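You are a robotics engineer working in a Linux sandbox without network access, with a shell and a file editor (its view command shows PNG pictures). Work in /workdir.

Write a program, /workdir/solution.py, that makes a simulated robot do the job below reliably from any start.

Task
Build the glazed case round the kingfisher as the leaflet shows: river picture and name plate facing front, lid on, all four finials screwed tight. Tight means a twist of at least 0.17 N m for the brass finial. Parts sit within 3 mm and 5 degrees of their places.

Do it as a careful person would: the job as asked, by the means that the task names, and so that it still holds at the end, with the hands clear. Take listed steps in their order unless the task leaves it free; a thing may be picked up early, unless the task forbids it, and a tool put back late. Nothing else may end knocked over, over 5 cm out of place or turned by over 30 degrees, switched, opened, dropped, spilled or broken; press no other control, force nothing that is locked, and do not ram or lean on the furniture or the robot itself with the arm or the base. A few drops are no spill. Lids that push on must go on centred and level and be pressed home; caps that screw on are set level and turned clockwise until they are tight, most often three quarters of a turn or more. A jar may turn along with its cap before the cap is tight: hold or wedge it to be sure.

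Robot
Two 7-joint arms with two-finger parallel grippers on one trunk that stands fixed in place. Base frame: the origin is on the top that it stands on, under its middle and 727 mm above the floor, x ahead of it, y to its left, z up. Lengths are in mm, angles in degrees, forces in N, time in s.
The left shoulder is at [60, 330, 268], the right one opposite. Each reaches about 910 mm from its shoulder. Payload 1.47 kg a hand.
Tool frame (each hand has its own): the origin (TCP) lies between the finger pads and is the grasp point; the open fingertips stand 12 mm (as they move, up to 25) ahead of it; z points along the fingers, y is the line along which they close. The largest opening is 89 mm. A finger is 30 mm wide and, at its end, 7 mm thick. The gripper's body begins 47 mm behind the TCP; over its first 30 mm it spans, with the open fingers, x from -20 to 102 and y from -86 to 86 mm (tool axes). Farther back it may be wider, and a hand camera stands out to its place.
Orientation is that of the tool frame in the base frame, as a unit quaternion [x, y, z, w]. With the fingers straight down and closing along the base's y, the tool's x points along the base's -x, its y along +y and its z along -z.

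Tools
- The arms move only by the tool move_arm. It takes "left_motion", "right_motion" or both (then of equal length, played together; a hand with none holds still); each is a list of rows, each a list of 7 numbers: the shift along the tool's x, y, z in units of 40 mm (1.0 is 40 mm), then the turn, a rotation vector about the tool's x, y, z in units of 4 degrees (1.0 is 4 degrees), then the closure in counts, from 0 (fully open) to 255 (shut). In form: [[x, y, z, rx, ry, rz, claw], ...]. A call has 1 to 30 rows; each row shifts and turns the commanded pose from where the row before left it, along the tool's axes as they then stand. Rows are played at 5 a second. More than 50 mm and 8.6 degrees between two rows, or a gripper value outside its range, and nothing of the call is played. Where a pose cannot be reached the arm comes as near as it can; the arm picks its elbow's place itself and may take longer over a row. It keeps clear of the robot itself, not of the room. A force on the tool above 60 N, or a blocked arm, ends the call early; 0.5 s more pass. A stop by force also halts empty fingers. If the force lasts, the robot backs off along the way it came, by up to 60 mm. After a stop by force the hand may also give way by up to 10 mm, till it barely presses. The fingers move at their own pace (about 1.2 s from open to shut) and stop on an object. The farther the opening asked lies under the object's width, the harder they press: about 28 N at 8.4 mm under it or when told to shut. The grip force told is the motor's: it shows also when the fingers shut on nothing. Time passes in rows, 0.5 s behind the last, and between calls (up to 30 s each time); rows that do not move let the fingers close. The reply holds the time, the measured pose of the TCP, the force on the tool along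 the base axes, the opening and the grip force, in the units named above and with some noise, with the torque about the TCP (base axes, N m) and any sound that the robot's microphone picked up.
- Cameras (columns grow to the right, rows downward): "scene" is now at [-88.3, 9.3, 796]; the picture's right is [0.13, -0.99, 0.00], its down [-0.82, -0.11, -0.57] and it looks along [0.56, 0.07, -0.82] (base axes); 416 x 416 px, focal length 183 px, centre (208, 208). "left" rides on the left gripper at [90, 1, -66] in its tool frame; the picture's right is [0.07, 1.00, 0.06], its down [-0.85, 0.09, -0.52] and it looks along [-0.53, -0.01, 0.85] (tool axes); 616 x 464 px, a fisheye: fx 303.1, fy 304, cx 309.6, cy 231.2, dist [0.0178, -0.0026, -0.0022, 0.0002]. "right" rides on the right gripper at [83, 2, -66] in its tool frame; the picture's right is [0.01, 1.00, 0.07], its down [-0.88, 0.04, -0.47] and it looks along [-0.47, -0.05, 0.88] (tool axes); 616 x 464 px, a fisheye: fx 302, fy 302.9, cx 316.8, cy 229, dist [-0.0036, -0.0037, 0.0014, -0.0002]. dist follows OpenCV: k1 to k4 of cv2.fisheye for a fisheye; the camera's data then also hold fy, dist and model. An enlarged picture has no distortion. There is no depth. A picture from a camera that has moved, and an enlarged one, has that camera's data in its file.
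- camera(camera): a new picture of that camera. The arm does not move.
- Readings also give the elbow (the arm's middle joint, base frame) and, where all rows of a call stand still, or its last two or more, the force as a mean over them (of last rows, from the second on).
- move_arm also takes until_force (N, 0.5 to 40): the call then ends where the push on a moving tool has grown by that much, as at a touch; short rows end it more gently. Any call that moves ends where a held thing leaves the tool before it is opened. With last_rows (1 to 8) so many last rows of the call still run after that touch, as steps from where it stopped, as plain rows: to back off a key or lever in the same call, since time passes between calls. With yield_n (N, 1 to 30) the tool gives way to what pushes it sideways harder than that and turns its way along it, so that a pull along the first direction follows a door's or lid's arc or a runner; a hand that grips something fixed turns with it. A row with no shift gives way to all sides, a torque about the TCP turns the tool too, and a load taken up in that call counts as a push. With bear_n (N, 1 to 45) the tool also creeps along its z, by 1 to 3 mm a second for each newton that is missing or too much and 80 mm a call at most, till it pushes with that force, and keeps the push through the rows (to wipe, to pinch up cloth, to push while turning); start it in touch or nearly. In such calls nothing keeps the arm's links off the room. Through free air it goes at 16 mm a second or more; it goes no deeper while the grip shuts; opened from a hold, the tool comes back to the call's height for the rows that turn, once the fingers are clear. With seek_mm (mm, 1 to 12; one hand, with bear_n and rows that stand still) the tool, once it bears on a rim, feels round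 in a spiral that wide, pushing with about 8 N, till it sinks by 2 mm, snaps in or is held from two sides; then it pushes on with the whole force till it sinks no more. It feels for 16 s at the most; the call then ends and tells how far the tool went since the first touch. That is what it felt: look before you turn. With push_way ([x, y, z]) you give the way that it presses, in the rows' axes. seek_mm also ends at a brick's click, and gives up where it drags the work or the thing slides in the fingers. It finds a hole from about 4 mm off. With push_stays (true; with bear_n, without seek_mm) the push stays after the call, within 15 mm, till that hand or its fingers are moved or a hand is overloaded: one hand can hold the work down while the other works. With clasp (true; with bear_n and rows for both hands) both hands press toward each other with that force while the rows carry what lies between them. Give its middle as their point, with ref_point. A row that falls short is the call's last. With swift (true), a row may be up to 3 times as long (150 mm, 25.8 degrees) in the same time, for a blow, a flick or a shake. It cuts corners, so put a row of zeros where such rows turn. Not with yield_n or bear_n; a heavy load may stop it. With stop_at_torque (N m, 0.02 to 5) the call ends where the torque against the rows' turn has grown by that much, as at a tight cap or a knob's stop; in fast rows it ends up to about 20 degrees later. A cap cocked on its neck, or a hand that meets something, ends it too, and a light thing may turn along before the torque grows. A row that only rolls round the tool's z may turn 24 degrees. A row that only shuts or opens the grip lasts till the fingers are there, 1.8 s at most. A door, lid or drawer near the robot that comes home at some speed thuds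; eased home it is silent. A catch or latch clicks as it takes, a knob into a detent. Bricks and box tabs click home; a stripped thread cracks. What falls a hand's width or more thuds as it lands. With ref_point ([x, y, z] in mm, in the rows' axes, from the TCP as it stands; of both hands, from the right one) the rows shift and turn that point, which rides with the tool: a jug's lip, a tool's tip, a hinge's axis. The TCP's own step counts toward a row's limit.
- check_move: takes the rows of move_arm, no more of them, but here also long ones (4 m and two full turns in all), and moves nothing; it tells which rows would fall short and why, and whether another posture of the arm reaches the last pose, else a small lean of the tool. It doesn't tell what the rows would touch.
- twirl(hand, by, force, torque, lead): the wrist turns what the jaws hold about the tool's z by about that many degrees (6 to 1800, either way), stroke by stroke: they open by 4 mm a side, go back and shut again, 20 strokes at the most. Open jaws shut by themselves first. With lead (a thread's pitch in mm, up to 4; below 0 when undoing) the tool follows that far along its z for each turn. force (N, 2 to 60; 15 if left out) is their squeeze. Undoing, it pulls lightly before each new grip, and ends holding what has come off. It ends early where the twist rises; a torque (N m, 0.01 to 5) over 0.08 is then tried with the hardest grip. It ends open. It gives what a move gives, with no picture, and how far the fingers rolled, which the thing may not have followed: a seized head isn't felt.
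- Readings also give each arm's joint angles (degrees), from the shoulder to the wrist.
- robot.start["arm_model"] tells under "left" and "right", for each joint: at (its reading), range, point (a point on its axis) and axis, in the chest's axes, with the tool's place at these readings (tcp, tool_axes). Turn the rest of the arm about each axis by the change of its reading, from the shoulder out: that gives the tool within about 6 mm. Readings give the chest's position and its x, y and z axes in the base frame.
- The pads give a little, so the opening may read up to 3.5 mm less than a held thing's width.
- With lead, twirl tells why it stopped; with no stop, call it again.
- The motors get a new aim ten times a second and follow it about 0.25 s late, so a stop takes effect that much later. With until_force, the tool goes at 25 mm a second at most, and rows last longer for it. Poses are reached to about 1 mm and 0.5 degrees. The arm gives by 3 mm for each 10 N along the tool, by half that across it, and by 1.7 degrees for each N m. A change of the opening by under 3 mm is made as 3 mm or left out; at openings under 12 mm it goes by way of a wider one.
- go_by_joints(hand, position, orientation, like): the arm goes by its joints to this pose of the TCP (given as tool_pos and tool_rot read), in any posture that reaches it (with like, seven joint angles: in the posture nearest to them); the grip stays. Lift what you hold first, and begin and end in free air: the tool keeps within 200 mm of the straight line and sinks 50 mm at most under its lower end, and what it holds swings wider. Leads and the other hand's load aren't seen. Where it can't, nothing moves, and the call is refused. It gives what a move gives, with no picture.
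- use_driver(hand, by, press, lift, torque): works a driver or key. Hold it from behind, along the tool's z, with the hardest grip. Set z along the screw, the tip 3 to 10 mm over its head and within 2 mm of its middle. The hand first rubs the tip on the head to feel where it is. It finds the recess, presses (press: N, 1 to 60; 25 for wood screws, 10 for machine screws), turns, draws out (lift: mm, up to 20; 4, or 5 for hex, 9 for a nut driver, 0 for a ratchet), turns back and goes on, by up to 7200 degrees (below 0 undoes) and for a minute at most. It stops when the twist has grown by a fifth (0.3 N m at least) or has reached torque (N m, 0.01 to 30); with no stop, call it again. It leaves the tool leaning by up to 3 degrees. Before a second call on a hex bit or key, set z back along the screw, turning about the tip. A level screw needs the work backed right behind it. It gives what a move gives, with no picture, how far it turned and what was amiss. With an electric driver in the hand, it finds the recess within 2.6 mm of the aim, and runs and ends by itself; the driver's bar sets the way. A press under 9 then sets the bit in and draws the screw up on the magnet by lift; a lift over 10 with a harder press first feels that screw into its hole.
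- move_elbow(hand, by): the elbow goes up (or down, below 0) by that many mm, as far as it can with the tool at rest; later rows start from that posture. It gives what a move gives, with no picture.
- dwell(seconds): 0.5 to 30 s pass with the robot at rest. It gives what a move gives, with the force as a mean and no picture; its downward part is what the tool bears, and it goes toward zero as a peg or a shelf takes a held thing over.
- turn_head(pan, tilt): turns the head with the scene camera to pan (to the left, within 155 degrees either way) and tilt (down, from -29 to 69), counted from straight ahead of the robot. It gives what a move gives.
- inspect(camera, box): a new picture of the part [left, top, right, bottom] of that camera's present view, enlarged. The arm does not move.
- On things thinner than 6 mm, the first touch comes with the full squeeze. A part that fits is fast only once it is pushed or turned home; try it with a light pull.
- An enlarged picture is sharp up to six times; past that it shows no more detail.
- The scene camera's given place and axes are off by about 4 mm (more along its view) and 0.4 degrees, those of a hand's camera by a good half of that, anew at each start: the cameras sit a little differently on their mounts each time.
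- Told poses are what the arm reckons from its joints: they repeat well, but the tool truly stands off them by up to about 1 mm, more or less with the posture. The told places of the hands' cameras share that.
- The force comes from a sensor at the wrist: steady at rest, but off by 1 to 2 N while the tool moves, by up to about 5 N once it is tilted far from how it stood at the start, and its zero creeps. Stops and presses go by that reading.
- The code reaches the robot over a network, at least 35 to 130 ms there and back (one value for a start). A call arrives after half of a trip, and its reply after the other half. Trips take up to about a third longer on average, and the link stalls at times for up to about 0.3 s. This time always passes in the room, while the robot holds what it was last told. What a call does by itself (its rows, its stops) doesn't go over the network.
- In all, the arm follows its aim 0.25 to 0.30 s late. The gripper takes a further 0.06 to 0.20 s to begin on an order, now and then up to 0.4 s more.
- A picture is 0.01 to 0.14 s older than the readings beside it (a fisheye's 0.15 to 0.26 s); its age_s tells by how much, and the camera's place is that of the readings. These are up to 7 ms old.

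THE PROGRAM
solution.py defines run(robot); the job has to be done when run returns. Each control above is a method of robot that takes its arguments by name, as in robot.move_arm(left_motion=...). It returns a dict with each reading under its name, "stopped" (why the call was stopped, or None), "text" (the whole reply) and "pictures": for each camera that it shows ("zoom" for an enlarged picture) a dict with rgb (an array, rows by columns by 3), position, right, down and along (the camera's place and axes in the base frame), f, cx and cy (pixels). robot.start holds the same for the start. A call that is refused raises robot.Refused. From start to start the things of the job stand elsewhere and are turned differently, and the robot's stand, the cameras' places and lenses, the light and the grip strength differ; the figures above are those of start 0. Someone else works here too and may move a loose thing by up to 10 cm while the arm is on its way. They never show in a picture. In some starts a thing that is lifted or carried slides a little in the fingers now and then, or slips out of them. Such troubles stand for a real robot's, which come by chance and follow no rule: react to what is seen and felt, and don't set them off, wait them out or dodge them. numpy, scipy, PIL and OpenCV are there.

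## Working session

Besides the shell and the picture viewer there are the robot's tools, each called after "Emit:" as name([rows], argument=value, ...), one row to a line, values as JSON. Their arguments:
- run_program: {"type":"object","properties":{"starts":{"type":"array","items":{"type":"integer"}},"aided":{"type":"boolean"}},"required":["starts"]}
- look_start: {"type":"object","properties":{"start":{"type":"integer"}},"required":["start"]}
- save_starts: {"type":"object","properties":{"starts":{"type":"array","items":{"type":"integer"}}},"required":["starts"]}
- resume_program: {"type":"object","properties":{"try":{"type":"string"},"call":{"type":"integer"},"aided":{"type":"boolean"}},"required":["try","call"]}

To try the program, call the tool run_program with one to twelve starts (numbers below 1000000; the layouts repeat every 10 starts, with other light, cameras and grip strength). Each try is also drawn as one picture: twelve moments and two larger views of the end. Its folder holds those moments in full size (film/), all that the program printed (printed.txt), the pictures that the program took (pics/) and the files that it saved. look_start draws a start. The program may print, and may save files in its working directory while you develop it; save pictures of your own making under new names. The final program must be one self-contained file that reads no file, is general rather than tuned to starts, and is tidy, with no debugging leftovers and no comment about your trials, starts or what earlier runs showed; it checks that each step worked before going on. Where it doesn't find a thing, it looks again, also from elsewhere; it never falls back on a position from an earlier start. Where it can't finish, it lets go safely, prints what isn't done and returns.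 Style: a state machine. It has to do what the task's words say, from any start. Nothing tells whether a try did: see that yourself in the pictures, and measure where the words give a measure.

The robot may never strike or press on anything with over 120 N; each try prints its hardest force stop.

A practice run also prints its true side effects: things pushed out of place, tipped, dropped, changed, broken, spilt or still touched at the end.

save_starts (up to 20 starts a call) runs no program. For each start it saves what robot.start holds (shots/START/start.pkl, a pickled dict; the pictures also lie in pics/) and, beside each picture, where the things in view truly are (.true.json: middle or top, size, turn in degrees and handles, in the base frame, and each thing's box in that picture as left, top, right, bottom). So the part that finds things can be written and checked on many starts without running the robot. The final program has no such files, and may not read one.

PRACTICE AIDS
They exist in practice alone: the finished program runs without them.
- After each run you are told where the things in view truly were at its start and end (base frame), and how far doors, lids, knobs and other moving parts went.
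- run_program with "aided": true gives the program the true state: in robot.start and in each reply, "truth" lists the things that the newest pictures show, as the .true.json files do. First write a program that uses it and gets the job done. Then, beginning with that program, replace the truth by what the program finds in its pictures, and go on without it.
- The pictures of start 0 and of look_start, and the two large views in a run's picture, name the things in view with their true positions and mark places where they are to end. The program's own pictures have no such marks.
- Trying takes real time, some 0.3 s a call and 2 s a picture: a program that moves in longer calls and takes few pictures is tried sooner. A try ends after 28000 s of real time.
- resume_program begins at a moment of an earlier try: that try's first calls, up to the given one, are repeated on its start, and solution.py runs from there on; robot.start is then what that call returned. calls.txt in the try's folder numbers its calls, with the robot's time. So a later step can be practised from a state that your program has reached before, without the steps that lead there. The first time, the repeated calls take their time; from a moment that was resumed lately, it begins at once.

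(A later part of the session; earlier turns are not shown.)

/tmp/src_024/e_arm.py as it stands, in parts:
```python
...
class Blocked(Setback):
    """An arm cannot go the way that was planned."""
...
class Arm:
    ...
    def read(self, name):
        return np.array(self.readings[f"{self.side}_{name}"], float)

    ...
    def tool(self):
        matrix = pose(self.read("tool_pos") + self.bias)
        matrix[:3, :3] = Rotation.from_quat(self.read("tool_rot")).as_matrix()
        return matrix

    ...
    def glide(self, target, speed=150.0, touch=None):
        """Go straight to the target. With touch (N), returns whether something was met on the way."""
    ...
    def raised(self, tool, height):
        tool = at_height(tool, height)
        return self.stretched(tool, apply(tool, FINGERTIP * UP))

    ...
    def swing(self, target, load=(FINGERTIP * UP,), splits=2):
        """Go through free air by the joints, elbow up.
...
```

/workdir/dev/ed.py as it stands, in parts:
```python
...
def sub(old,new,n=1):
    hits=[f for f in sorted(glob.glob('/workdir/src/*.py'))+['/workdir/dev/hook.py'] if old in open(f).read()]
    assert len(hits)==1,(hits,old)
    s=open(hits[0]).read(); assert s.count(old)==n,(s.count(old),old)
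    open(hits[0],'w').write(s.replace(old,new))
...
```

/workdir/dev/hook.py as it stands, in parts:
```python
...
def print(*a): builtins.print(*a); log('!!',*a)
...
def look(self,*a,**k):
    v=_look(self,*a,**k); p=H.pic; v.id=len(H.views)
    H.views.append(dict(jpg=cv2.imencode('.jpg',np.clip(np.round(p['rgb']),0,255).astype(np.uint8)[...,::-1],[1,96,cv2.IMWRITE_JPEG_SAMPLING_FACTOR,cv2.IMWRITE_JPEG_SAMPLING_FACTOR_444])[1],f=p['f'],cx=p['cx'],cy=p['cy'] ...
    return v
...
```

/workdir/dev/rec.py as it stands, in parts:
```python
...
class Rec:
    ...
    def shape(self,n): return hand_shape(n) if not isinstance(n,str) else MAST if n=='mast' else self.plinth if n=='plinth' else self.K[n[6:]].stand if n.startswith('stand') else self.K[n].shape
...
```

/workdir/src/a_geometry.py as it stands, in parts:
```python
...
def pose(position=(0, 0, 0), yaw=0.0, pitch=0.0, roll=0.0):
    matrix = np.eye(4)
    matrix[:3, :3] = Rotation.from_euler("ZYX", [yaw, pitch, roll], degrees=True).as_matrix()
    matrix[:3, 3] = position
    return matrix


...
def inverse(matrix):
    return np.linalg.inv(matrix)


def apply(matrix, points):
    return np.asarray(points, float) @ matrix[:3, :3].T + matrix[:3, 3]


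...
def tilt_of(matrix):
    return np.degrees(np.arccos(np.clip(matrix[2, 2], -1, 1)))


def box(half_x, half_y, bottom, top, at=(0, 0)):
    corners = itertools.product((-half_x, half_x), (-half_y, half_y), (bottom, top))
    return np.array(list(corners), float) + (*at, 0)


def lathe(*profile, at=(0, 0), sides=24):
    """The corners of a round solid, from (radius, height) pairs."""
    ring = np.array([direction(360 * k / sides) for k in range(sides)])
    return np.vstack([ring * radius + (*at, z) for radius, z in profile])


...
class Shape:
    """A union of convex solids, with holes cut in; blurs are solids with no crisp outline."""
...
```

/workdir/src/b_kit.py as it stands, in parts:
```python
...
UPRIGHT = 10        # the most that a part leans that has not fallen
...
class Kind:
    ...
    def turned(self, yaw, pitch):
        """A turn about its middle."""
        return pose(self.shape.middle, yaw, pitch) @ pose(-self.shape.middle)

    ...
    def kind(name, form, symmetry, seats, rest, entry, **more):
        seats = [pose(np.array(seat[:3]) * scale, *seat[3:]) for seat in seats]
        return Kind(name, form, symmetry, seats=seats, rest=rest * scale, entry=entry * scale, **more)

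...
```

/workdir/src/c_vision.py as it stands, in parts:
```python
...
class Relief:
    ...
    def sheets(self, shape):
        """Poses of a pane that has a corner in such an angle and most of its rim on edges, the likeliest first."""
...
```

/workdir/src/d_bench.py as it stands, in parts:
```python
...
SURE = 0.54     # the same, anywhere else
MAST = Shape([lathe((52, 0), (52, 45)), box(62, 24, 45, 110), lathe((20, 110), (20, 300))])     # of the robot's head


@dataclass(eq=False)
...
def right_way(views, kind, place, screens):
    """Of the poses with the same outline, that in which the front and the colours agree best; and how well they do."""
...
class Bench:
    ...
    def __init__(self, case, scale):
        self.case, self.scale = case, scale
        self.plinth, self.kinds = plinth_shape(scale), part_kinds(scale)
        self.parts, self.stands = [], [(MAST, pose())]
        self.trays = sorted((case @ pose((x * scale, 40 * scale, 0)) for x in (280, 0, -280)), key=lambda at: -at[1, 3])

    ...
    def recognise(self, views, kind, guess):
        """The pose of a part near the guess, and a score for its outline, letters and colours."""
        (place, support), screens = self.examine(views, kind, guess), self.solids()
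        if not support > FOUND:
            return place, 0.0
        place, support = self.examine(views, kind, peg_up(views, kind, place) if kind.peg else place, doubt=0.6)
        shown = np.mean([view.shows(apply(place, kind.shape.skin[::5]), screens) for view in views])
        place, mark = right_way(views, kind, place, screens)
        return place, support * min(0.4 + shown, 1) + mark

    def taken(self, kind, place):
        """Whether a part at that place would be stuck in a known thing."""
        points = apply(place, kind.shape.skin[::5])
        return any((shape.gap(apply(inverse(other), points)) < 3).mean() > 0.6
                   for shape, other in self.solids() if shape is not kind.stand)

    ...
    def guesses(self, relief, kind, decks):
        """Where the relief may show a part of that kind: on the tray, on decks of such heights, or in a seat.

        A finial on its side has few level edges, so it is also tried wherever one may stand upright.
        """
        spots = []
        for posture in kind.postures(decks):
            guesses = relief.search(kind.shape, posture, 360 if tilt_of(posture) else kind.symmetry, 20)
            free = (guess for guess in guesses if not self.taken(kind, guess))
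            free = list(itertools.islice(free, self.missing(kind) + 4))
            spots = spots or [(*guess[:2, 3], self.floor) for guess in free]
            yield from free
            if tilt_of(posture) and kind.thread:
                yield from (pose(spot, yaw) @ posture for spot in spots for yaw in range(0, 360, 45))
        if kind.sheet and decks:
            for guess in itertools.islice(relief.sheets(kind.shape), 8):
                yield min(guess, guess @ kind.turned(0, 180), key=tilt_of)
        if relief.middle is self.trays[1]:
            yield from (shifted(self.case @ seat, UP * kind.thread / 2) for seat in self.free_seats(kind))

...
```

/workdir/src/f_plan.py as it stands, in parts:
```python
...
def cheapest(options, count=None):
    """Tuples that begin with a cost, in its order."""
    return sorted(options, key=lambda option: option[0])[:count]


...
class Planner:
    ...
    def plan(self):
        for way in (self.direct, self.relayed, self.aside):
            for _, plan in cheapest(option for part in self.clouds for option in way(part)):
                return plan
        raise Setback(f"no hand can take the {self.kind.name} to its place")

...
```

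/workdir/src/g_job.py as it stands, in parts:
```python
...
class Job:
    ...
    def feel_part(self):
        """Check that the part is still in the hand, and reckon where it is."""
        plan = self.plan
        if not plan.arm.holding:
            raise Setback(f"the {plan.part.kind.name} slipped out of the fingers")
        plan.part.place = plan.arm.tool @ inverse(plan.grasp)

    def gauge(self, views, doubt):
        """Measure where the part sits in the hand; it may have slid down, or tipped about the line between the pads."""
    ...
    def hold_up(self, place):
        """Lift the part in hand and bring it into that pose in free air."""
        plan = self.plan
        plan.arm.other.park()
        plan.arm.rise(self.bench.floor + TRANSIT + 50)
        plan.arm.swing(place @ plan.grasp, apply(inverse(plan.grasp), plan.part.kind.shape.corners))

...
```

```bash
cd /workdir && cat src/g_job.py
```

```text
# ---------------------------------------------------------------------------------- the job

class Job:
    """A state machine: each state is a method that does one step, checks it and returns the next state."""

    SETBACKS = 5        # allowed for each part
    SURVEYS = 30        # allowed in all

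    def __init__(self, robot):
        self.readings = dict(robot.start)
        self.arms = [Arm(robot, side, self.readings) for side in ("left", "right")]
        self.arms[1].other, self.arms[0].other = self.arms
        self.bench = self.plan = None
        self.guesses = self.guess_plinth()
        self.surveys = 0
        self.setbacks = collections.Counter()
        self.trouble = None
        self.blocked = []

    def run(self):
        state = self.wake
        while state:
            try:
                state = state()
            except Setback as setback:
                print(f"{state.__name__}: {setback}")
                built = sum(part.seat is not None for part in self.bench.parts) if self.bench else -1
                self.setbacks[built] += 1
                self.trouble = setback
                state = self.recover if self.setbacks[built] <= self.SETBACKS else self.give_up

    # ------------------------------------------------------------------------------ states

    def wake(self):
        """Get both hands up and out of the way."""
        for arm in self.arms:
            arm.rise(TRANSIT + 30)
            arm.park()
        return self.survey if self.bench else self.find_plinth

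    def find_plinth(self):
        """Look at the plinth from all sides, which tells its place and size and each camera's errors."""
        rough, results = next(self.guesses, None), []
        if rough is None:
            return self.give_up
        scale = USUAL_SCALE
        for arm in self.arms:
            shape = plinth_shape(scale)
            poses = [tool for count, distance in ((3, 265), (4, 420))
                     for tool in arm.orbit(apply(rough, 70 * UP), count, (0, 22, 42), distance, 230)]
            views = arm.tour(poses, apply(rough, shape.corners))
            result = measure_plinth(views, rough, scale)
            if result is None:
                raise Setback("the plinth is not where the scene camera saw it")
            arm.correction, rough, scale = arm.correction @ result[0], *result[1:]
            beside = np.array(list(itertools.product((-145, -130, 130, 145), range(-60, 100, 10), [0])))
            felt = [view.tints(apply(rough, beside * scale), [(shape, rough)]) for view in views]
            arm.grey = arm.grey + np.median(np.vstack(felt), axis=0)
            results.append((rough[:3, 3], rough[:3, 0], scale))
        position, axis, scale = (np.mean(values, axis=0) for values in zip(*results))
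        for arm, result in zip(self.arms, results):
            arm.bias = position - result[0]
            arm.aim = shifted(arm.aim, arm.bias)
        self.bench = Bench(pose(position, heading_of(axis)), scale)
        return self.survey

    def survey(self):
        """Find all loose parts: at first as laid out, later from new places and also fallen or on the case."""
        bench, reliefs = self.bench, {}
        if self.surveys == self.SURVEYS:
            return self.give_up
        slant, distance = ((22, 370), (27, 400), (14, 440))[self.surveys % 3]
        rounds = [(self.arms[0], bench.trays[0], LOW_DECK), (self.arms[1], bench.trays[2], LOW_DECK)]
        if self.surveys:
            rounds.append((self.arms[self.surveys % 2], bench.trays[1], bench.deck))
        for arm, tray, deck in rounds:
            poses = arm.orbit(apply(tray, 40 * UP), 4, [slant], distance, bench.floor + 240)
            views = arm.tour(poses, apply(tray, box(170, 170, 0, 90)), fine=True)
            if not views:
                raise Setback("the tray cannot be looked at")
            if tray is bench.trays[1]:
                bench.follow_case(views)
            reliefs[Relief(views, tray, 220)] = (0, deck) if self.surveys else ()
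        self.surveys += 1
        bench.review(reliefs)
        bench.discover(reliefs)
        return self.choose

    def choose(self):
        """Plan the leaflet's next step."""
        bench = self.bench
        for kind in bench.kinds:
            for seat in bench.free_seats(kind):
                if not bench.loose(kind):
                    raise Setback(f"no {kind.name} is to be seen")
                self.plan = Planner(bench, self.arms, kind, seat, self.blocked).plan()
                self.plan.part.place = self.plan.home
                return self.approach
        return self.finish

    def approach(self):
        """Bring the open hand over the part, and see on the way that the part is still there."""
        plan, bench = self.plan, self.bench
        arm, part, kind = plan.arm, plan.part, plan.part.kind
        arm.other.park()
        arm.grip(plan.opening)
        arm.swing(arm.raised(self.poised_tool(), bench.floor + TRANSIT))
        for near in (False, True):
            view = arm.look(apply(part.place, kind.shape.corners), 15)
            part.place, support = bench.examine([view], kind, part.place, part, 0.4)
            if support < FOUND or near and np.isnan(support):
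                raise Setback(f"the {kind.name} is not where it was")
            tool = self.poised_tool()
            arm.glide(arm.raised(tool, tool[2, 3]))
        plan.home = part.place
        return self.pick

    def pick(self):
        """Lower the hand by touch and shut it. Round a lying part the fingertips may come down on the tray."""
        plan = self.plan
        arm, part, kind = plan.arm, plan.part, plan.part.kind
        tool = part.place @ plan.grasp @ plan.canted
        if arm.glide(tool, touch=6):
            if not plan.rescue or arm.tool[2, 3] > tool[2, 3] + 10:
                raise Setback(f"the hand met something on its way to the {kind.name}")
            arm.glide(at_height(arm.aim, arm.tool[2, 3] + fingertip(plan.width) - fingertip(plan.opening) + 0.7))
        arm.trim(tool)
        self.clutch(plan)
        on_rod = kind.thread and not plan.rescue and length((part.place - self.bench.case @ plan.seat)[:2, 3]) < 3
        return self.screw if on_rod else self.lift

    def lift(self):
        """Ease the part out of its holder, and take it away from the table's edge."""
        plan, arm = self.plan, self.plan.arm
        upright = tilt_of(plan.home) < UPRIGHT
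        arm.glide(shifted(arm.aim, 25 * (plan.home[:3, 2] if upright else UP)), speed=40)
        for tool in way_inland(self.bench, plan) if upright else ():
            arm.glide(tool)
        return self.onward()

    def lay_aside(self):
        """Lay a part that was hemmed in where the hands have room round it."""
        self.put_down(self.plan.aside)
        self.bench.parts.remove(self.plan.part)
        self.plan = None
        return self.wake

    def present(self):
        """Show the front of a flat part that was picked up lying to the other hand, to see which way up it is."""
        plan, bench = self.plan, self.bench
        arm, part, kind = plan.arm, plan.part, plan.part.kind
        looks = [pose(kind.shape.middle, 0, spin, -90) @ pose(pitch=slant) @ pose((-30, 0, -170))
                 for spin in range(0, 360, 90) for slant in (0, 40)]
        shows = [(cost, place, look) for look in looks for cost, place in meetings(bench, arm, plan.grasp, look)]
        for _, place, look in cheapest(shows, 1):
            self.hold_up(place)
            arm.other.swing(place @ look)
            self.feel_part()
            views = [owner.look(apply(part.place, kind.shape.corners), 25) for owner in self.arms]
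            self.gauge(views, 1.5)
            turn = inverse(part.place) @ right_way(views, kind, part.place, ())[0]
            plan.home, plan.grasp = plan.home @ turn, inverse(turn) @ plan.grasp
        planner = Planner(bench, self.arms, kind, plan.relay.seat, self.blocked)
        for _, self.plan in cheapest(planner.relays([(0, plan)]), 1):
            return self.hand_over
        raise Blocked(f"the other hand cannot take the {kind.name} over")

    def hand_over(self):
        """Pass a part that was picked up lying to the other hand, which takes it the right way up."""
        giver, taker, part = self.plan, self.plan.relay, self.plan.part
        corners = part.kind.shape.corners
        self.hold_up(taker.home)
        taker.arm.grip(taker.opening)
        taker.arm.swing(taker.home @ taker.grasp @ pose(-STAND_OFF * UP))
        for distance, doubt in ((50, 1.0), (35, 0.4)):
            self.feel_part()
            self.gauge([arm.look(apply(part.place, corners), 12) for arm in self.arms], doubt)
            taker.arm.glide(part.place @ taker.grasp @ pose(-distance * UP), touch=6)
        if taker.arm.glide(part.place @ taker.grasp, touch=6):
            raise Setback(f"the second hand met something on its way to the {part.kind.name}")
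        self.clutch(taker)
        giver.arm.grip(giver.opening)
        upright = pose((*giver.home[:2, 3], self.bench.floor - corners[:, 2].min()),
                       heading_of((self.bench.case @ taker.seat)[:, 0]))
        self.plan = replace(taker, home=upright)
        giver.arm.glide(giver.arm.aim @ pose(-STAND_OFF * UP))
        giver.arm.park()
        return self.carry

    def carry(self):
        """Take the part over its seat, and bring the other hand's camera beside it."""
        plan, bench = self.plan, self.bench
        arm, part = plan.arm, plan.part
        self.bring_over(bench.case @ plan.seat)
        watch = plan_watch(arm.other, part, at_height(part.place, bench.floor + 225)[:3, 3], self.seated_tool(0))
        if watch is not None:
            with contextlib.suppress(Blocked):
                arm.other.swing(watch)
        return self.align

    def align(self):
        """Measure how the part sits in the hand, and hold it right over its seat."""
        plan, kind = self.plan, self.plan.part.kind
        self.feel_part()
        self.gauge(self.look_on(), 1.0)
        if clearance(self.seated_tool(0), plan.width, self.bench.obstacles(but=plan.part)) < 0:
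            raise Blocked(f"the {kind.name} sits so askew that the hand has no room at its seat")
        plan.arm.glide(self.seated_tool(kind.entry + 22))
        self.feel_part()
        self.gauge(self.look_on(), 0.4)
        if plan.arm.glide(self.seated_tool(kind.entry + 4), touch=6):
            raise Setback(f"the {kind.name} met something over its seat")
        return self.insert

    def insert(self):
        """Lower the part by touch; where it meets a rim, try again a little to the side."""
        arm, kind = self.plan.arm, self.plan.part.kind
        for x, y in ((0, 0), (1, 0), (-1, 0), (0, 1.2), (0, -1.2), (2, 0), (-2, 0)):
            side = arm.aim[:3, :2] @ (x, y) * (1, 1, 0)
            above = shifted(self.seated_tool(kind.entry + 4), side)
            arm.glide(above)
            arm.trim(above)
            inside = max(kind.entry - 14, kind.thread - 3)
            arm.glide(at_height(arm.aim, self.seated_tool(inside)[2, 3]), speed=12, touch=4)
            if self.height() < kind.entry - min(0.45 * (kind.entry - kind.thread), 7):
                return self.screw if kind.thread else self.press
            arm.rise(above[2, 3])
        raise Setback(f"the {kind.name} does not find its way in")

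    def press(self):
        """Push the part home; if the hand stops short, see whether the part has slid ahead of it."""
        arm, kind = self.plan.arm, self.plan.part.kind
        for force in (6, 14):
            if self.height() > 0.8:
                arm.glide(at_height(arm.aim, self.seated_tool(-3)[2, 3]), touch=force)
            if self.height() < 1.5:
                return self.release
            self.feel_part()
            self.gauge(self.look_on(), 1.0)
        if self.height() > 2:
            raise Setback(f"the {kind.name} sticks {self.height():.0f} mm over its seat")
        return self.release

    def screw(self):
        """Turn the finial till it is tight; if it jams while it is still high, turn it back and begin anew."""
        plan, arm = self.plan, self.plan.arm
        grasp, plan.width = plan.part.kind.grasps[0]
        upright = pose(yaw=heading_of(plan.grasp[:, 1]) + 90) @ grasp
        if length(turn_between(plan.grasp, upright)) > 1.5 or length((plan.grasp - upright)[:3, 3]) > 1.5:
            height, plan.grasp = self.height(), upright
            arm.grip(plan.opening)
            arm.glide(self.seated_tool(height), speed=30)
            arm.trim(self.seated_tool(height))
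        for _ in range(8):
            if arm.twirl(720):
                if self.height() < 3:
                    return self.release
                arm.twirl(-400)
        raise Setback("the finial does not get tight")

    def release(self):
        """Let go and draw the hand straight up."""
        plan = self.plan
        plan.arm.grip(plan.opening)
        plan.part.place = self.bench.case @ plan.seat
        plan.arm.glide(shifted(plan.arm.aim, 20 * UP), speed=50)
        plan.arm.rise(self.bench.floor + TRANSIT)
        return self.verify

    def verify(self):
        """See that the part sits where it belongs."""
        plan, bench = self.plan, self.bench
        part, kind = plan.part, plan.part.kind
        views = self.look_on()
        part.place, support = refine(views, kind.shape, bench.case @ plan.seat, (1.5, 1.5, 3, 1, 1, 2), 5,
                                     bench.solids(part), kind.slack)
        if support < 0.8 * FOUND or not bench.sits(part, plan.seat):
            raise Setback(f"the {kind.name} does not sit in its place")
        part.seat = plan.seat
        return self.choose

    def finish(self):
        for arm in self.arms:
            arm.park()
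        print("The case is built and all four finials are tight.")

    def recover(self):
        """Back off; go on with the part if it is still in the hand, else look for it anew."""
        plan = self.plan
        if plan is None:
            return self.wake
        arm = plan.arm
        self.part_hands()
        if arm.aim[2, 3] < self.bench.floor + TRANSIT - 20:
            arm.glide(shifted(arm.aim, 20 * UP), speed=40)
        if isinstance(self.trouble, Blocked):
            at_seat = arm.holding and not plan.rescue
            self.blocked.append((arm, self.seated_tool(0) if at_seat else plan.home @ plan.grasp @ plan.canted))
            if arm.holding:
                self.put_down(plan.home)
        if arm.holding:
            return self.onward()
        if plan.part.seat is None:
            self.bench.parts.remove(plan.part)
        self.plan = None
        return self.wake

    def give_up(self):
        """Put back what a hand holds, get clear and tell what is left to do."""
        with contextlib.suppress(Setback):
            if self.plan:
                self.part_hands()
                if self.plan.arm.holding:
                    self.put_down(self.plan.home)
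        with contextlib.suppress(Setback):
            self.wake()
        kinds = self.bench.kinds if self.bench else ()
        left = [f"{kind.name} x {len(self.bench.free_seats(kind))}" for kind in kinds if self.bench.free_seats(kind)]
        print("Not done:", ", ".join(left) or "the plinth was not found")

    # ------------------------------------------------------------------------------ helpers

    def guess_plinth(self):
        """Poses where the scene camera sees something like the plinth, turning the head when they run out."""
        arm = self.arms[0]
        for pan in (0, 35, -35):
            arm.call("turn_head", pan=pan, tilt=55)
            arm.call("inspect", camera="scene", box=[133, 133, 283, 283])
            picture = self.readings["pictures"]["zoom"]
            view = View(picture, camera_pose(picture))
            middle = view.eye - view.camera[:3, 2] * view.eye[2] / view.camera[2, 2]
            yield from Relief([view], pose(middle), 350, 3).search(plinth_shape(USUAL_SCALE), pose(), 360, 2)

    def onward(self):
        """The state that takes the part in hand further."""
        if self.plan.relay:
            return self.present if self.plan.part.kind.flat else self.hand_over
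        return self.lay_aside if self.plan.rescue else self.carry

    def poised_tool(self):
        """The tool pose a little over the part from which the hand goes straight in for it."""
        plan, part = self.plan, self.plan.part
        tool = part.place @ plan.grasp @ plan.canted
        rise = apply(part.place, part.kind.shape.corners)[:, 2].max() + 40 - tool[2, 3]
        return shifted(tool, way_out(tool) * rise / way_out(tool)[2])

    def seated_tool(self, height):
        """The tool pose that holds the part so high over its seat."""
        return shifted(self.bench.case @ self.plan.seat @ self.plan.grasp, height * UP)

    def height(self):
        """How high over its seat the part in hand is."""
        return self.plan.arm.tool[2, 3] - self.seated_tool(0)[2, 3]

    def look_on(self):
        """Views of the part and the case from both hands, made to agree on the case."""
        bench, arm, part = self.bench, self.plan.arm, self.plan.part
        corners = apply(part.place, part.kind.shape.corners)
        scene = np.r_[corners, apply(bench.case, bench.plinth.corners)]
        views = [arm.look(scene), arm.other.look(scene), arm.other.look(corners, 20)]
        bench.follow_case(views)
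        return views

    def clutch(self, plan):
        """Shut the fingers, and check by their opening that they have the part."""
        arm = plan.arm
        arm.grip(0)
        if not plan.width - 4 < arm.width < (plan.opening - 2 if plan.cant else plan.width + 3) or not arm.holding:
            arm.grip(plan.opening)
            raise Setback(f"the fingers missed the {plan.part.kind.name}")
        if plan.relay:
            plan.grasp = inverse(plan.part.place) @ arm.tool @ inverse(plan.canted)

    def feel_part(self):
        """Check that the part is still in the hand, and reckon where it is."""
        plan = self.plan
        if not plan.arm.holding:
            raise Setback(f"the {plan.part.kind.name} slipped out of the fingers")
        plan.part.place = plan.arm.tool @ inverse(plan.grasp)

    def gauge(self, views, doubt):
        """Measure where the part sits in the hand; it may have slid down, or tipped about the line between the pads."""
        plan, part, kind = self.plan, self.plan.part, self.plan.part.kind
        pads = plan.arm.tool @ pose(15 * UP)

        def fit(slide, tip, size):
            spread = np.array([4 * size, 0.8, 4 * size, *kind.wobble]) * (1, 1, 1, 1, size, 1)
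            guess = shifted(pads, -slide * UP) @ pose(pitch=tip) @ inverse(pads) @ part.place
            place, support = refine(views, kind.shape, guess, spread, 10 * size, self.bench.solids(part), kind.slack, pads)
            return 0.02 * (slide > 0) + 0.1 * (tip != 0) - np.nan_to_num(support), place

        fits = [fit(0, 0, doubt)] + [fit(slide, 0, 0.7) for slide in range(6, 31, 6)]
        if all(-cost < SURE for cost, _ in fits):
            fits += [fit(slide, tip, 0.9) for slide in (0, 7) for tip in range(-54, 55, 9) if tip]
        cost, place = cheapest(fits)[0]
        if -cost < FOUND:
            raise Setback(f"the {kind.name} cannot be made out in the hand")
        part.place, plan.grasp = place, inverse(place) @ plan.arm.tool

    def part_hands(self):
        """If the hands are close together, draw back the one that does not carry the part."""
        arm = self.plan.arm.other
        if length((arm.aim - arm.other.aim)[:3, 3]) < STAND_OFF + 40:
            arm.grip(opening_for(arm.width))
            arm.glide(arm.aim @ pose(-STAND_OFF * UP))

    def hold_up(self, place):
        """Lift the part in hand and bring it into that pose in free air."""
        plan = self.plan
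        plan.arm.other.park()
        plan.arm.rise(self.bench.floor + TRANSIT + 50)
        plan.arm.swing(place @ plan.grasp, apply(inverse(plan.grasp), plan.part.kind.shape.corners))

    def bring_over(self, place):
        """Lift the part in hand and carry it over that place."""
        plan = self.plan
        arm, part = plan.arm, plan.part
        target = lifted(self.bench, arm, part.kind, place, plan.grasp)
        arm.rise(target[2, 3])
        arm.swing(target, apply(inverse(plan.grasp), part.kind.shape.corners))
        part.place = arm.tool @ inverse(plan.grasp)

    def put_down(self, place):
        """Set the part in hand down at that place, by touch, and let go."""
        plan, arm = self.plan, self.plan.arm
        arm.other.park()
        self.bring_over(place)
        arm.glide(shifted(place @ plan.grasp, 60 * UP))
        arm.glide(shifted(place @ plan.grasp, -2 * UP), touch=4)
        arm.grip(plan.opening)


def run(robot):
    Job(robot).run()
```

```bash
cd /workdir && cat dev/hook.py dev/rec.py dev/sum.py dev/ed.py dev/x_drop.py; ls dev runs | head -150
```

```text
# ======== development harness
import pickle,time,traceback,builtins
np.set_printoptions(precision=1,suppress=True,linewidth=200)
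class H: job=None; views=[]; fits=[]; t0=time.time(); calls=0; state=''; f=None; snaps=[]; truth={}
def log(*a):
    builtins.print(*a,file=H.f,flush=True)
def print(*a): builtins.print(*a); log('!!',*a)
def sname(sh):
    b=H.job.bench
    if sh is MAST: return 'mast'
    if b:
        if sh is b.plinth: return 'plinth'
        for k in b.kinds:
            if sh is k.shape: return k.name
            if sh is k.stand: return 'stand '+k.name
    return getattr(sh,'hand',None)
_hs=hand_shape
def hand_shape(o):
    s=_hs(o); s.hand=o; return s
_call=Arm.call
def call(self,control,**kw):
    H.calls+=1
    try: r=_call(self,control,**kw)
    finally:
        if control in('move_arm','twirl') or (control=='go_by_joints' and self.readings.get('stopped')):
            b=H.job.bench; T=self.tool; p=T[:3,3] if b is None else apply(inverse(b.case),T[:3,3])
            t=self.readings['text']; extra=' | '.join(l for l in t.split('\n') if l.startswith(('stopped','fingers rolled','sound','heard','note','twirl')))
            log('    #%d %s %s P'%(H.calls,self.side[0],control[:4]),p,'F',self.read('ft_force'),'w',self.width,kw.get('until_force',''),extra.replace('the force on the tool changed by as much as was asked; the commanded pose now lies on the row\'s line, as far along as the tool got','touch')[:260])
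        T=self.readings.get('truth')
        for t in (T['things'] if isinstance(T,dict) else T) or []:
            k=(t['name'],tuple(np.round(t['centre'])),t.get('tilt'))
            if k not in H.truth: H.truth[k]=(H.calls,t)
    return r
Arm.call=call
_look=Arm.look
_vi=View.__init__
def vi(self,picture,*a): H.pic=picture; _vi(self,picture,*a)
View.__init__=vi
def look(self,*a,**k):
    v=_look(self,*a,**k); p=H.pic; v.id=len(H.views)
    H.views.append(dict(jpg=cv2.imencode('.jpg',np.clip(np.round(p['rgb']),0,255).astype(np.uint8)[...,::-1],[1,96,cv2.IMWRITE_JPEG_SAMPLING_FACTOR,cv2.IMWRITE_JPEG_SAMPLING_FACTOR_444])[1],f=p['f'],cx=p['cx'],cy=p['cy'],camera=v.camera,grey=v.grey,source=v.source,screens=[(sname(s),P) for s,P in v.screens],call=H.calls,state=H.state,truth=self.readings.get('truth')))
    return v
Arm.look=look
_refine=refine
def refine(views,shape,place,spread,reach,screens=(),slack=.2,pivot=None):
    Q,q=_refine(views,shape,place,spread,reach,screens,slack,pivot); n=sname(shape)
    if H.mute: return Q,q
    return note(views,shape,place,spread,reach,screens,slack,pivot,Q,q)
H.mute=False
_gauge=Job.gauge
def gauge(self,views,doubt):
    p=self.plan; k=p.part.kind; P=p.part.place; H.mute=True
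    try: _gauge(self,views,doubt)
    finally:
        H.mute=False; S=self.bench.solids(p.part)
        note(views,k.shape,P,np.array([4*doubt,.8,4*doubt,*k.wobble])*(1,1,1,1,doubt,1),10*doubt,S,k.slack,p.arm.tool@pose(15*UP),p.part.place,_refine(views,k.shape,p.part.place,[.001]*6,1.9,S,k.slack)[1])
Job.gauge=gauge
def note(views,shape,place,spread,reach,screens,slack,pivot,Q,q):
    n=sname(shape)
    if n and H.state not in('survey','find_plinth'):
        H.fits.append(dict(views=[(v.id,v.camera) for v in views],name=n,place=place,spread=spread,reach=reach,screens=[(sname(s),P) for s,P in screens],slack=slack,pivot=pivot,Q=Q,q=q,state=H.state))
        F=pose(apply(place,shape.middle),heading_of(H.job.bench.case[:,0])) if pivot is None else pivot; D=inverse(F)@Q@inverse(place)@F
        log('  fit%d %s v%s q %.2f'%(len(H.fits)-1,n,[v.id for v in views],q),D[:3,3],turn_between(pose(),D))
    return Q,q
def wrap(name):
    f=getattr(Job,name)
    def g(self):
        H.state=name; p=self.plan
        log('%s %s #%d t %.0f real %.0f'%(name.upper(),p.part.kind.name if p and name!='choose' else '',H.calls,self.readings['time'],time.time()-H.t0))
        if self.bench and name in('choose','recover','screw','insert'):
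            b=self.bench; H.snaps.append(dict(state=name,call=H.calls,case=b.case,scale=b.scale,trays=b.trays,parts=[(q.kind.name,q.place,q.seat) for q in b.parts],stands=[(sname(s),P) for s,P in b.stands],
                arms=[(a.bias,a.correction,a.grey,a.aim,a.opening) for a in self.arms],plan=p and p.part in b.parts and (p.arm.side,b.parts.index(p.part),p.grasp,p.width,p.home,p.seat)))
        if name=='screw' and not SCREW: p.seat=shifted(p.seat,UP*p.part.kind.thread*.999); p.part.kind.seats[[length((s-p.seat)[:2,3])<1 for s in p.part.kind.seats].index(True)]=p.seat; return self.release
        r=f(self); p=self.plan
        if name=='find_plinth' and self.bench: log('  scale %.4f'%self.bench.scale,self.bench.case[:3,3],[a.bias for a in self.arms],[np.round(a.grey,2).tolist() for a in self.arms])
        if name=='survey': log('  ',[(q.kind.name[:3],*np.round(apply(inverse(self.bench.case),q.place[:3,3])).astype(int).tolist(),round(tilt_of(q.place))) for q in self.bench.loose()])
        if name=='choose' and r==self.approach and p.aside is not None: log('  plan',p.arm.side,p.part.kind.name,'lean 999 room 0 0 ASIDE')
        elif name=='choose' and r==self.approach: log('  plan',p.arm.side,p.part.kind.name,'lean %.0f'%(180-tilt_of(p.grasp)),'room %.1f %.1f'%tuple(max(0,clearance(P@q.grasp,q.opening,self.bench.obstacles(p.part))) for P,q in((p.home,p),(self.bench.case@(p.relay or p).seat,p.relay or p))),(p.relay or p).seat[:3,3],'RELAY' if p.relay else '')
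        if r in(self.release,self.screw) and name!='screw': log('  height %.1f'%self.height())
        return r
    g.__name__=name; setattr(Job,name,g)
for n in 'wake find_plinth survey choose approach pick lift lay_aside present hand_over carry align insert press screw release verify finish recover give_up'.split(): wrap(n)
def run(robot):
    H.f=open('log.txt','w'); H.views=[];H.fits=[];H.snaps=[];H.truth={};H.calls=0;H.t0=time.time()
    try:
        H.job=Job(robot); H.job.run()
    except Exception: print(traceback.format_exc()[-900:])
    finally:
        pickle.dump(dict(views=H.views,fits=H.fits,snaps=H.snaps,truth=list(H.truth.values()),scale=H.job.bench and H.job.bench.scale,start={k:v for k,v in robot.start.items()}),open('rec.pkl','wb'))
        print('sim %.0f real %.0f'%(H.job.readings['time'],time.time()-H.t0))
exec(open('dev/lib.py').read())
import re
class Rec:
    def __init__(self,name):
        self.dir=glob.glob(f'runs/{name}*')[0]; self.__dict__.update(pickle.load(open(glob.glob(f'runs/{name}*/rec.pkl')[0],'rb')))
        self.K={k.name:k for k in part_kinds(self.scale or .95)}; self.plinth=plinth_shape(self.scale or .95)
    def shape(self,n): return hand_shape(n) if not isinstance(n,str) else MAST if n=='mast' else self.plinth if n=='plinth' else self.K[n[6:]].stand if n.startswith('stand') else self.K[n].shape
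    def scr(self,S): return [(self.shape(n),P) for n,P in S]
    def view(self,i,camera=None):
        r=self.views[i]; v=View(dict(r,rgb=cv2.imdecode(r['jpg'],1)[...,::-1]),r['camera'],self.scr(r['screens']),r['grey'],r['source']); v.id=i
        if camera is not None: v.move(camera@inverse(v.camera))
        return v
    def args(self,i):
        f=self.fits[i]; return dict(views=[self.view(*a) for a in f['views']],shape=self.shape(f['name']),place=f['place'],spread=f['spread'],reach=f['reach'],screens=self.scr(f['screens']),slack=f['slack'],pivot=f['pivot'])
    def ov(self,i,crop=True,size=450,Q=None):
        a=self.args(i); return [overlay(v,[(a['shape'],self.fits[i]['Q'] if Q is None else Q)],a['screens'],crop,size) for v in a['views']]
    def job(self,k):
        S=self.snaps[k]; J=Job(type('R',(),dict(start=self.start))); B=J.bench=Bench(S['case'],S['scale']); B.kinds=list(self.K.values()); B.plinth=self.plinth; B.trays=S['trays']
        B.parts=[Part(self.K[n],P,s) for n,P,s in S['parts']]; B.stands=self.scr(S['stands'])
        for a,x in zip(J.arms,S['arms']): a.bias,a.correction,a.grey,a.aim,a.opening=x
        if S['plan']: side,i,*m=S["plan"]; J.plan=Plan(J.arms[side=="right"],B.parts[i],*m)
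        return J
NAMES={'kingfisher name plate':'name plate','river pebble':'pebble','reed tuft':'reed tuft','kingfisher':'kingfisher','grooved pillar':'pillar','painted backdrop':'backdrop','wide pane':'wide pane','narrow pane':'narrow pane','case lid':'lid','brass finial':'finial'}
def runs(*pats): return [os.path.basename(os.path.dirname(f)) for p in pats for f in sorted(glob.glob(f'runs/{p}*/rec.pkl'))]
def bench_of(R):
    t=[t for c,t in R.truth if t['name']=='case plinth'][0]
    m=re.search(r'scale \S+ \[(.*?)\]',open(R.dir+'/log.txt').read())
    return Bench(pose([float(x) for x in m[1].split()],t['yaw']),R.scale)
def things(R,ids):
    T={(t['name'],tuple(t['centre'])):t for i in ids for t in R.views[i]['truth'] or []}; out=[]
    for t in T.values():
        if t['name'] in NAMES and all(length(np.subtract(t['centre'],u['centre']))>6 for u in out): out.append(dict(t,kind=NAMES[t['name']]))
    return out
def ids_of(R,state): return [i for i,v in enumerate(R.views) if v['state']==state]
import sys,re,glob
for name in sys.argv[1:]:
  for f in sorted(glob.glob(f'/workdir/runs/{name}*/log.txt')):
    print('==',f.split('/')[-2]); out=[];st=''
    for l in open(f):
        m=re.match(r'([A-Z_]+) ',l)
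        if m: st=m[1]; n=0
        if l.startswith('  plan'): m=re.match(r'  plan (.)\w+ (.*) lean (\d+) room (\d+)\S* (\d+)',l); out.append('%s %s%s r%s/%s'%(m[2][:6],m[1],m[3],m[4],m[5]))
        m=re.match(r'  fit\d+ (.*) v\[.*\] q (\S+) \[(.*)\] \[(.*)\]',l)
        if m and m[1]!='plinth' and out:
            d=[float(x) for x in (m[3]+' '+m[4]).split()]
            out[-1]+=' %s%s'%(st[:2].lower(),m[2][1:])+(str([round(x,1) for x in d]).replace(' ','') if max(map(abs,d))>2 else '')
        if st=='INSERT' and re.search(r'w \S+ 4 ',l): n+=1
        if l.startswith('  height'): out[-1]+=' n%d h%s'%(n,l.split()[1])
        if l.startswith('!!') and out: out[-1]+=' '+l.strip()[:60]
    print('\n'.join(out))
import glob
def sub(old,new,n=1):
    hits=[f for f in sorted(glob.glob('/workdir/src/*.py'))+['/workdir/dev/hook.py'] if old in open(f).read()]
    assert len(hits)==1,(hits,old)
    s=open(hits[0]).read(); assert s.count(old)==n,(s.count(old),old)
    open(hits[0],'w').write(s.replace(old,new))
def method(name,new,indent=4):
    """replace a def (to the next line of the same or lower indent)"""
    import re
    pat=re.compile(r'^%sdef %s\(.*?\n(?=\n+ {0,%d}\S|\n*\Z)'%(' '*indent,name,indent),re.S|re.M)
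    hits=[f for f in sorted(glob.glob('/workdir/src/*.py')) if pat.search(open(f).read())]
    assert len(hits)==1,(hits,name)
    s=open(hits[0]).read(); assert len(pat.findall(s))==1,name
    open(hits[0],'w').write(pat.sub(lambda m:new.lstrip('\n'),s))

# ---- deliberate drops
DROPS=collections.Counter(DROPLIST); Job.SETBACKS=3
_carry=Job.carry; _give=Job.give_up
def carry(J):
    p=J.plan; a=p.arm; k=p.part.kind
    rng=np.random.default_rng(int(abs(a.aim[0,3])*1000))
    if DROPS[k.name]>0 and (len(J.bench.free_seats(k))<=DROPS[k.name] or rng.random()<.4):
        DROPS[k.name]-=1; T=lifted(J.bench,a,k,J.bench.case@p.seat,p.grasp); u=rng.uniform(.25,1.15)
        a.rise(a.aim[2,3]+min(u,1)*(T[2,3]-a.aim[2,3]))
        if u>1: a.glide(shifted(a.aim,(T-a.aim)[:3,3]*(u-1)*2.4))
        a.grip(p.width+5); a.call('dwell',seconds=1.5); raise Setback('DROP %s %.2f #%d'%(k.name,u,H.calls))
    return _carry(J)
def give_up(J):
    b=J.bench; k=next(k for k in b.kinds if b.free_seats(k)); r=_give(J)
    if k.name in('pillar','lid'): return r
    k.seats.pop([s is b.free_seats(k)[0] for s in k.seats].index(True)); J.setbacks.clear(); J.plan=None; DROPS[k.name]=0
    for a in J.arms: a.grip(40)
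    return J.choose
Bench.missing=lambda s,k: max(0,len(k.seats)-sum(p.kind is k for p in s.parts))
Job.carry=carry; Job.give_up=give_up
dev:
arm.py
base.py
cal0.py
cal10.pkl
cal11.pkl
cal7.pkl
cases.py
data.py
e1.py
e2.py
e3.py
e4.py
e5.py
e6.py
e7.py
ed.py
find_test.py
hook.py
kin.py
lib.py
m1.py
m2.py
m3.py
m4.py
m5.py
m6.py
m7.py
m8.py
meas.py
pinch_test.py
plan_test.py
rank.py
rec.py
rescue_test.py
shapes.py
sheet_test.py
sum.py
t.py
t2.py
tune.py
tune_bird.py
x_data.py
x_drop.py
x_hand.py

runs:
002_start1
003_start1
004_start1
005_start0
006_start7
007_start7
008_start7
009_start7
010_start20
010_start21
010_start22
010_start23
010_start25
010_start26
010_start27
010_start28
010_start29
011_start20
011_start21
011_start26
011_start29
012_start30
012_start31
012_start32
012_start39
013_start31
014_start39
015_start31
016_start32
017_start32
018_start40
018_start41
018_start42
018_start49
019_start43
019_start45
019_start46
019_start52
020_start42
021_start46
021_start52
021_start57
021_start58
022_start42
022_start43
022_start46
022_start52
022_start58
022_start60
022_start61
022_start7
023_start46
023_start58
023_start60
023_start7
024_start46
024_start63
024_start65
024_start7
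025_start40
025_start41
025_start43
025_start49
025_start57
025_start58
025_start61
025_start65
026_start40
026_start43
026_start58
026_start61
```

```bash
cd /workdir && cp -r src /tmp/src_026 && cat > /tmp/e.py <<'EOF'
exec(open('dev/ed.py').read())
sub('''MAST = Shape([lathe((52, 0), (52, 45)), box(62, 24, 45, 110), lathe((20, 110), (20, 300))])     # of the robot's head
''','''MAST = Shape([lathe((52, 0), (52, 45)), box(62, 24, 45, 110), lathe((20, 110), (20, 300))])     # of the robot's head
EASEL = Shape([np.r_[box(240, 100, -8, 0, (200, 335)), box(240, 15, 0, 230, (200, 420))]], clear=True)  # of the leaflet
''')
sub('''self.parts, self.stands = [], [(MAST, pose())]''','''self.parts, self.stands = [], [(MAST, pose()), (EASEL, case)]''')
sub('''< 3).mean() > 0.6
''','''< 3).mean() > (0.35 if kind.sheet else 0.6)
''')
sub('''            for guess in itertools.islice(relief.sheets(kind.shape), 8):
                yield min(guess, guess @ kind.turned(0, 180), key=tilt_of)
''','''            free = (guess for guess in relief.sheets(kind.shape) if not self.taken(kind, guess))
            yield from (min(guess, guess @ kind.turned(0, 180), key=tilt_of) for guess in itertools.islice(free, 8))
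''')
sub('''        return place, support * min(0.4 + shown, 1) + mark
''','''        return place, support * min(0.4 + shown, 1) + mark - 0.1 * (kind.sheet and tilt_of(place) > UPRIGHT)
''')
sub('''            except Setback as setback:
                print(f"{state.__name__}''','''            except (Setback, ValueError, cv2.error) as setback:
                print(f"{state.__name__}''')
sub('''            arm.glide(arm.raised(tool, tool[2, 3]))
''','''            if arm.glide(arm.raised(tool, tool[2, 3]), touch=10 if tilt_of(part.place) > UPRIGHT else None):
                raise Blocked(f"the hand met something over the {kind.name}")
''')
sub('''        for _, place, look in cheapest(shows, 1):
            self.hold_up(place)
            arm.other.swing(place @ look)
            self.feel_part()
            views = [owner.look(apply(part.place, kind.shape.corners), 25) for owner in self.arms]
            self.gauge(views, 1.5)
            turn = inverse(part.place) @ right_way(views, kind, part.place, ())[0]
            plan.home, plan.grasp = plan.home @ turn, inverse(turn) @ plan.grasp
''','''        for _, place, look in cheapest(shows, 3):
            with contextlib.suppress(Blocked):
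                self.hold_up(place)
                arm.other.swing(place @ look)
                break
        self.feel_part()
        views = [owner.look(apply(part.place, kind.shape.corners), 25) for owner in self.arms]
        self.gauge(views, 1.5)
        turn = inverse(part.place) @ right_way(views, kind, part.place, ())[0]
        plan.home, plan.grasp = plan.home @ turn, inverse(turn) @ plan.grasp
''')
sub('''    if sh is MAST: return 'mast'
''','''    if sh is MAST: return 'mast'
    if sh is EASEL: return 'easel'
''')
s=open('dev/rec.py').read().replace("MAST if n=='mast' else","MAST if n=='mast' else EASEL if n=='easel' else"); open('dev/rec.py','w').write(s)
EOF
python /tmp/e.py && ./mk.sh dev1 && cat dev/lib.py dev/plan_test.py dev/rescue_test.py dev/sheet_test.py
```

```text
import sys,pickle,glob,time,os
import numpy as np, cv2
from PIL import Image
np.set_printoptions(precision=2,suppress=True,linewidth=170)
for f in sorted(glob.glob('/workdir/src/[a-y]_*.py')): exec(compile(open(f).read(),f,'exec'))
def overlay(v,items,screens=(),crop=None,size=500):
    im=np.clip(v.image*255,0,255).astype(np.uint8); P=[]
    for shape,place in items:
        t=Track(v,shape,place,1.5,screens)
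        if len(t.points): P.append((t.pixels,t.normals,(t.weights*np.exp(-.5*(t.offsets/np.hypot(.2,.6/t.zoom)[:,None])**2)).max(1)))
    o=np.zeros(2);w=N=len(im)
    if crop and P:
        A=np.vstack([p[0] for p in P]); w=int(min(N,(A.max(0)-A.min(0)).max()*1.15+20)); o=np.clip((A.max(0)+A.min(0))/2-w/2,0,N-w).astype(int)
    o=o.astype(int);k=size/w; im=cv2.resize(im[o[1]:o[1]+w,o[0]:o[0]+w],(size,size),interpolation=cv2.INTER_CUBIC if k>1 else cv2.INTER_AREA)
    for px,n,g in P:
        for p,q in zip(px,g): cv2.circle(im,tuple(int(round(c*16)) for c in (p-o+.5)*k-.5),12,(0,255,0) if q>.3 else (255,0,255),-1,cv2.LINE_AA,4)
    return im
def show(ims,cols,f='pics/m.png'):
    h=max(i.shape[0] for i in ims);w=max(i.shape[1] for i in ims); M=np.zeros((h*((len(ims)+cols-1)//cols),w*cols,3),np.uint8)
    for k,i in enumerate(ims): M[k//cols*h:k//cols*h+i.shape[0],k%cols*w:k%cols*w+i.shape[1]]=i
    Image.fromarray(M).save(f)
CAL=pickle.load(open('/workdir/dev/cal7.pkl','rb'))
def old(f,h,cal=True):
    """exploration picture as a View in design units, plinth frame, z=0 on the tray"""
    p,_,l=pickle.load(open(f,'rb')); x=CAL[h]
    T=np.eye(4);T[:3,:3]=Rotation.from_quat(l[h+'_tool_rot']).as_matrix();T[:3,3]=l[h+'_tool_pos']
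    C=np.eye(4);C[:3,:3]=np.c_[p['right'],p['down'],p['along']];C[:3,3]=p['position']
    if not cal: return View(p,C)
    C[:3,:3]=Rotation.from_rotvec(T[:3,:3]@np.radians(x[3:6])).as_matrix()@C[:3,:3]; C[:3,3]+=T[:3,:3]@x[:3]
    K=inverse(pose(x[6:9],x[9])); C=K@C;T=K@T
    for M in(C,T): M[:3,3]=M[:3,3]/.928+UP*38
    return View(p,C)
exec(open('dev/rec.py').read())
for n in runs(*sys.argv[1:]):
    R=Rec(n); J=R.job(0); B=J.bench; ps=B.parts; B.parts=[]; B.stands=[(MAST,pose())]; o=[]; t0=time.time()
    for p in ps: B.add(p)
    while True:
        try:
            if J.choose()!=J.approach: break
        except Setback as e: o.append('FAIL %s'%e); break
        p=J.plan; a=p.arm; a.aim=shifted(p.home@p.grasp,25*UP); w=way_inland(B,p)
        o.append('%s %s%.0f %.0f'%(p.part.kind.name[:3],a.side[0],180-tilt_of(p.grasp),clearance(p.home@p.grasp,p.opening,B.obstacles(p.part)))+(' RESCUE' if p.rescue else '')+(' y%.0f>%s'%(y,'%.0f'%apply(inverse(B.case)@w[1]@inverse(p.grasp),UP)[1] if w else '-') if (y:=(inverse(B.case)@p.home)[1,3])<-40 else ''))
        p.part.seat=p.seat; p.part.place=B.case@p.seat
    print(n[9:],'%.0fs'%(time.time()-t0),', '.join(o),flush=True)
exec(open('dev/cases.py').read())
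WANT={'start46':{6:'pebble',13:'reed tuft',17:'kingfisher',23:'pillar',43:'narrow pane'},'start58':{2:'name plate',9:'pebble',20:'kingfisher',45:'narrow pane',57:'finial'},'start60':{2:'name plate',4:'name plate'},'start7':{6:'pebble',14:'reed tuft',21:'kingfisher',30:'pillar',46:'narrow pane',60:'finial'}}
for n,R,k,J,ids in cases(*sys.argv[1:]):
    nm=WANT[n[4:]].get(k)
    if not nm: continue
    B=J.bench; K=R.K[nm]; f=f'/tmp/resc_{n}_{k}.pkl'; B.parts=[p for p in B.parts if not(p.kind is K and p.seat is None and tilt_of(p.place)>8)]
    T=[t for t in things(R,ids) if t['kind']==nm and t['tilt']>8][0]
    if os.path.exists(f) and not os.environ.get('FIND'): B.parts+=[Part(K,P) for P in pickle.load(open(f,'rb'))]
    else:
        V=[R.view(i) for i in ids]; B.follow_case(V[8:]); n0=len(B.parts); ks=B.kinds; B.kinds=[K]
        B.discover({Relief(V[4*j:4*j+4],B.trays[t],220):(0,d) for j,(t,d) in enumerate(((0,LOW_DECK),(2,LOW_DECK),(1,B.deck)))}); B.kinds=ks
        pickle.dump([p.place for p in B.parts[n0:]],open(f,'wb'))
    ps=[p for p in B.loose(K) if length(apply(p.place,K.shape.middle)-T['centre'])<25]
    print(n[4:],k,nm,T['tilt'],[('d%.0f t%.0f'%(length(apply(p.place,K.shape.middle)-T['centre']),tilt_of(p.place))) for p in ps],end=' ')
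    for p in ps:
        t0=time.time(); P=Planner(B,J.arms,K,(B.free_seats(K) or K.seats)[0],[]); P.clouds={p:B.obstacles(p)}
        try:
            q=P.plan(); tip=apply(q.grasp,fingertip(q.width)*UP)
            print(q.arm.side,'lean %.0f w %.0f'%(180-tilt_of(q.home@q.grasp),q.width),tip.round(),'room %.1f'%clearance(q.home@q.grasp,q.opening,P.clouds[p]),'RELAY gap %.1f'%hand_gap(q.grasp,q.width,q.relay.grasp,q.relay.width) if q.relay else 'ASIDE' if q.rescue else 'DIRECT','%.0fs'%(time.time()-t0),end='')
        except Setback as e: print('FAIL',[len(list(P.rescues(p,*w))) for w in K.waists],end='')
    print(flush=True)
exec(open('dev/rec.py').read())
for n in runs(*sys.argv[1:]):
    R=Rec(n); ids=ids_of(R,'survey')[-12:]; J=R.job(len(R.snaps)-1); B=J.bench; V=[R.view(i) for i in ids]; B.follow_case(V[8:])
    B.parts=[p for p in B.parts if p.seat is not None or p.kind.shape.high[1]>2]
    T=[t for t in things(R,ids) if ('pane' in t['kind'] or 'back' in t['kind']) and not(t['tilt']<3 and t['centre'][2]>90)]
    RL=[Relief(V[4*j:4*j+4],B.trays[t],220) for j,t in enumerate((0,2,1))]; t0=time.time(); print(n,[len(r.corners) for r in RL],'%.0fs'%(time.time()-t0)); keep=[]
    for nm in('backdrop','wide pane','narrow pane'):
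        K=R.K[nm]; F=[]
        for r in RL:
            G=r.sheets(K.shape)
            for rank,g in enumerate(itertools.islice((g for g in itertools.islice(G,30) if not B.taken(K,g)),4)):
                P,q=B.recognise(r.views,K,g); F.append((q,rank,P,G.gi_frame.f_locals['scores'].max()))
        F.sort(key=lambda f:-f[0]); d=lambda P,t: length(apply(P,K.shape.middle)-t['centre'])
        s=''
        for t in T:
            if t['kind']==nm:
                m=[f for f in F if d(f[2],t)<8]; s+=' [t%d '%t['tilt']+('q%.2f ink%.2f r%d d%.1f t%.0f]'%(m[0][0],max(f[3] for f in m),min(f[1] for f in m),d(m[0][2],t),tilt_of(m[0][2])) if m else 'MISS]')
                if m: keep.append((nm,m[0][2]))
        print('  ',nm,s,'false',['%.2f/%.2f%s'%(f[0],f[3],np.round(apply(inverse(B.case)@f[2],K.shape.middle)).astype(int).tolist()) for f in F if all(d(f[2],t)>8 for t in T) and not B.taken(K,f[2])][:2],flush=True)
    pickle.dump(keep,open(f'/tmp/sheets_{n}.pkl','wb'))
```

```bash
cd /workdir && sed -i 's/B.stands=\[(MAST,pose())\]/B.stands=[(MAST,pose())]+[(EASEL,B.case)]*int(os.environ.get("E",1))/' dev/plan_test.py && export OMP_NUM_THREADS=1 OPENBLAS_NUM_THREADS=1 && (E=0 python dev/plan_test.py 010 > /tmp/p0.txt 2>&1 & E=1 python dev/plan_test.py 010 > /tmp/p1.txt 2>&1; wait); cat /tmp/p1.txt; diff <(sed 's/ [0-9]*s / /' /tmp/p0.txt) <(sed 's/ [0-9]*s / /' /tmp/p1.txt); cut -c1-10 /tmp/p0.txt
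```

```text
Traceback (most recent call last):
  File "/workdir/dev/plan_test.py", line 3, in <module>
    R=Rec(n); J=R.job(0); B=J.bench; ps=B.parts; B.parts=[]; B.stands=[(MAST,pose())]+[(EASEL,B.case)]*int(os.environ.get("E",1)); o=[]; t0=time.time()
  File "<string>", line 5, in __init__
ValueError: dictionary update sequence element #0 has length 5; 2 is required
Traceback 
  File "/w
    R=Rec(
  File "<s
ValueError
```

```bash
cd /workdir && export OMP_NUM_THREADS=1 OPENBLAS_NUM_THREADS=1 && A="025 024_start46 022_start52" && (E=0 python dev/plan_test.py $A > /tmp/p0.txt 2>&1 & E=1 python dev/plan_test.py $A > /tmp/p1.txt 2>&1; wait); cat /tmp/p1.txt; diff <(sed 's/ [0-9]*s / /' /tmp/p0.txt) <(sed 's/ [0-9]*s / /' /tmp/p1.txt); cut -c1-10 /tmp/p0.txt
```

```text
Still running in the background as job /tmp/bash_jobs.1000/bc92cb34aaf5 (pid 8521).
```

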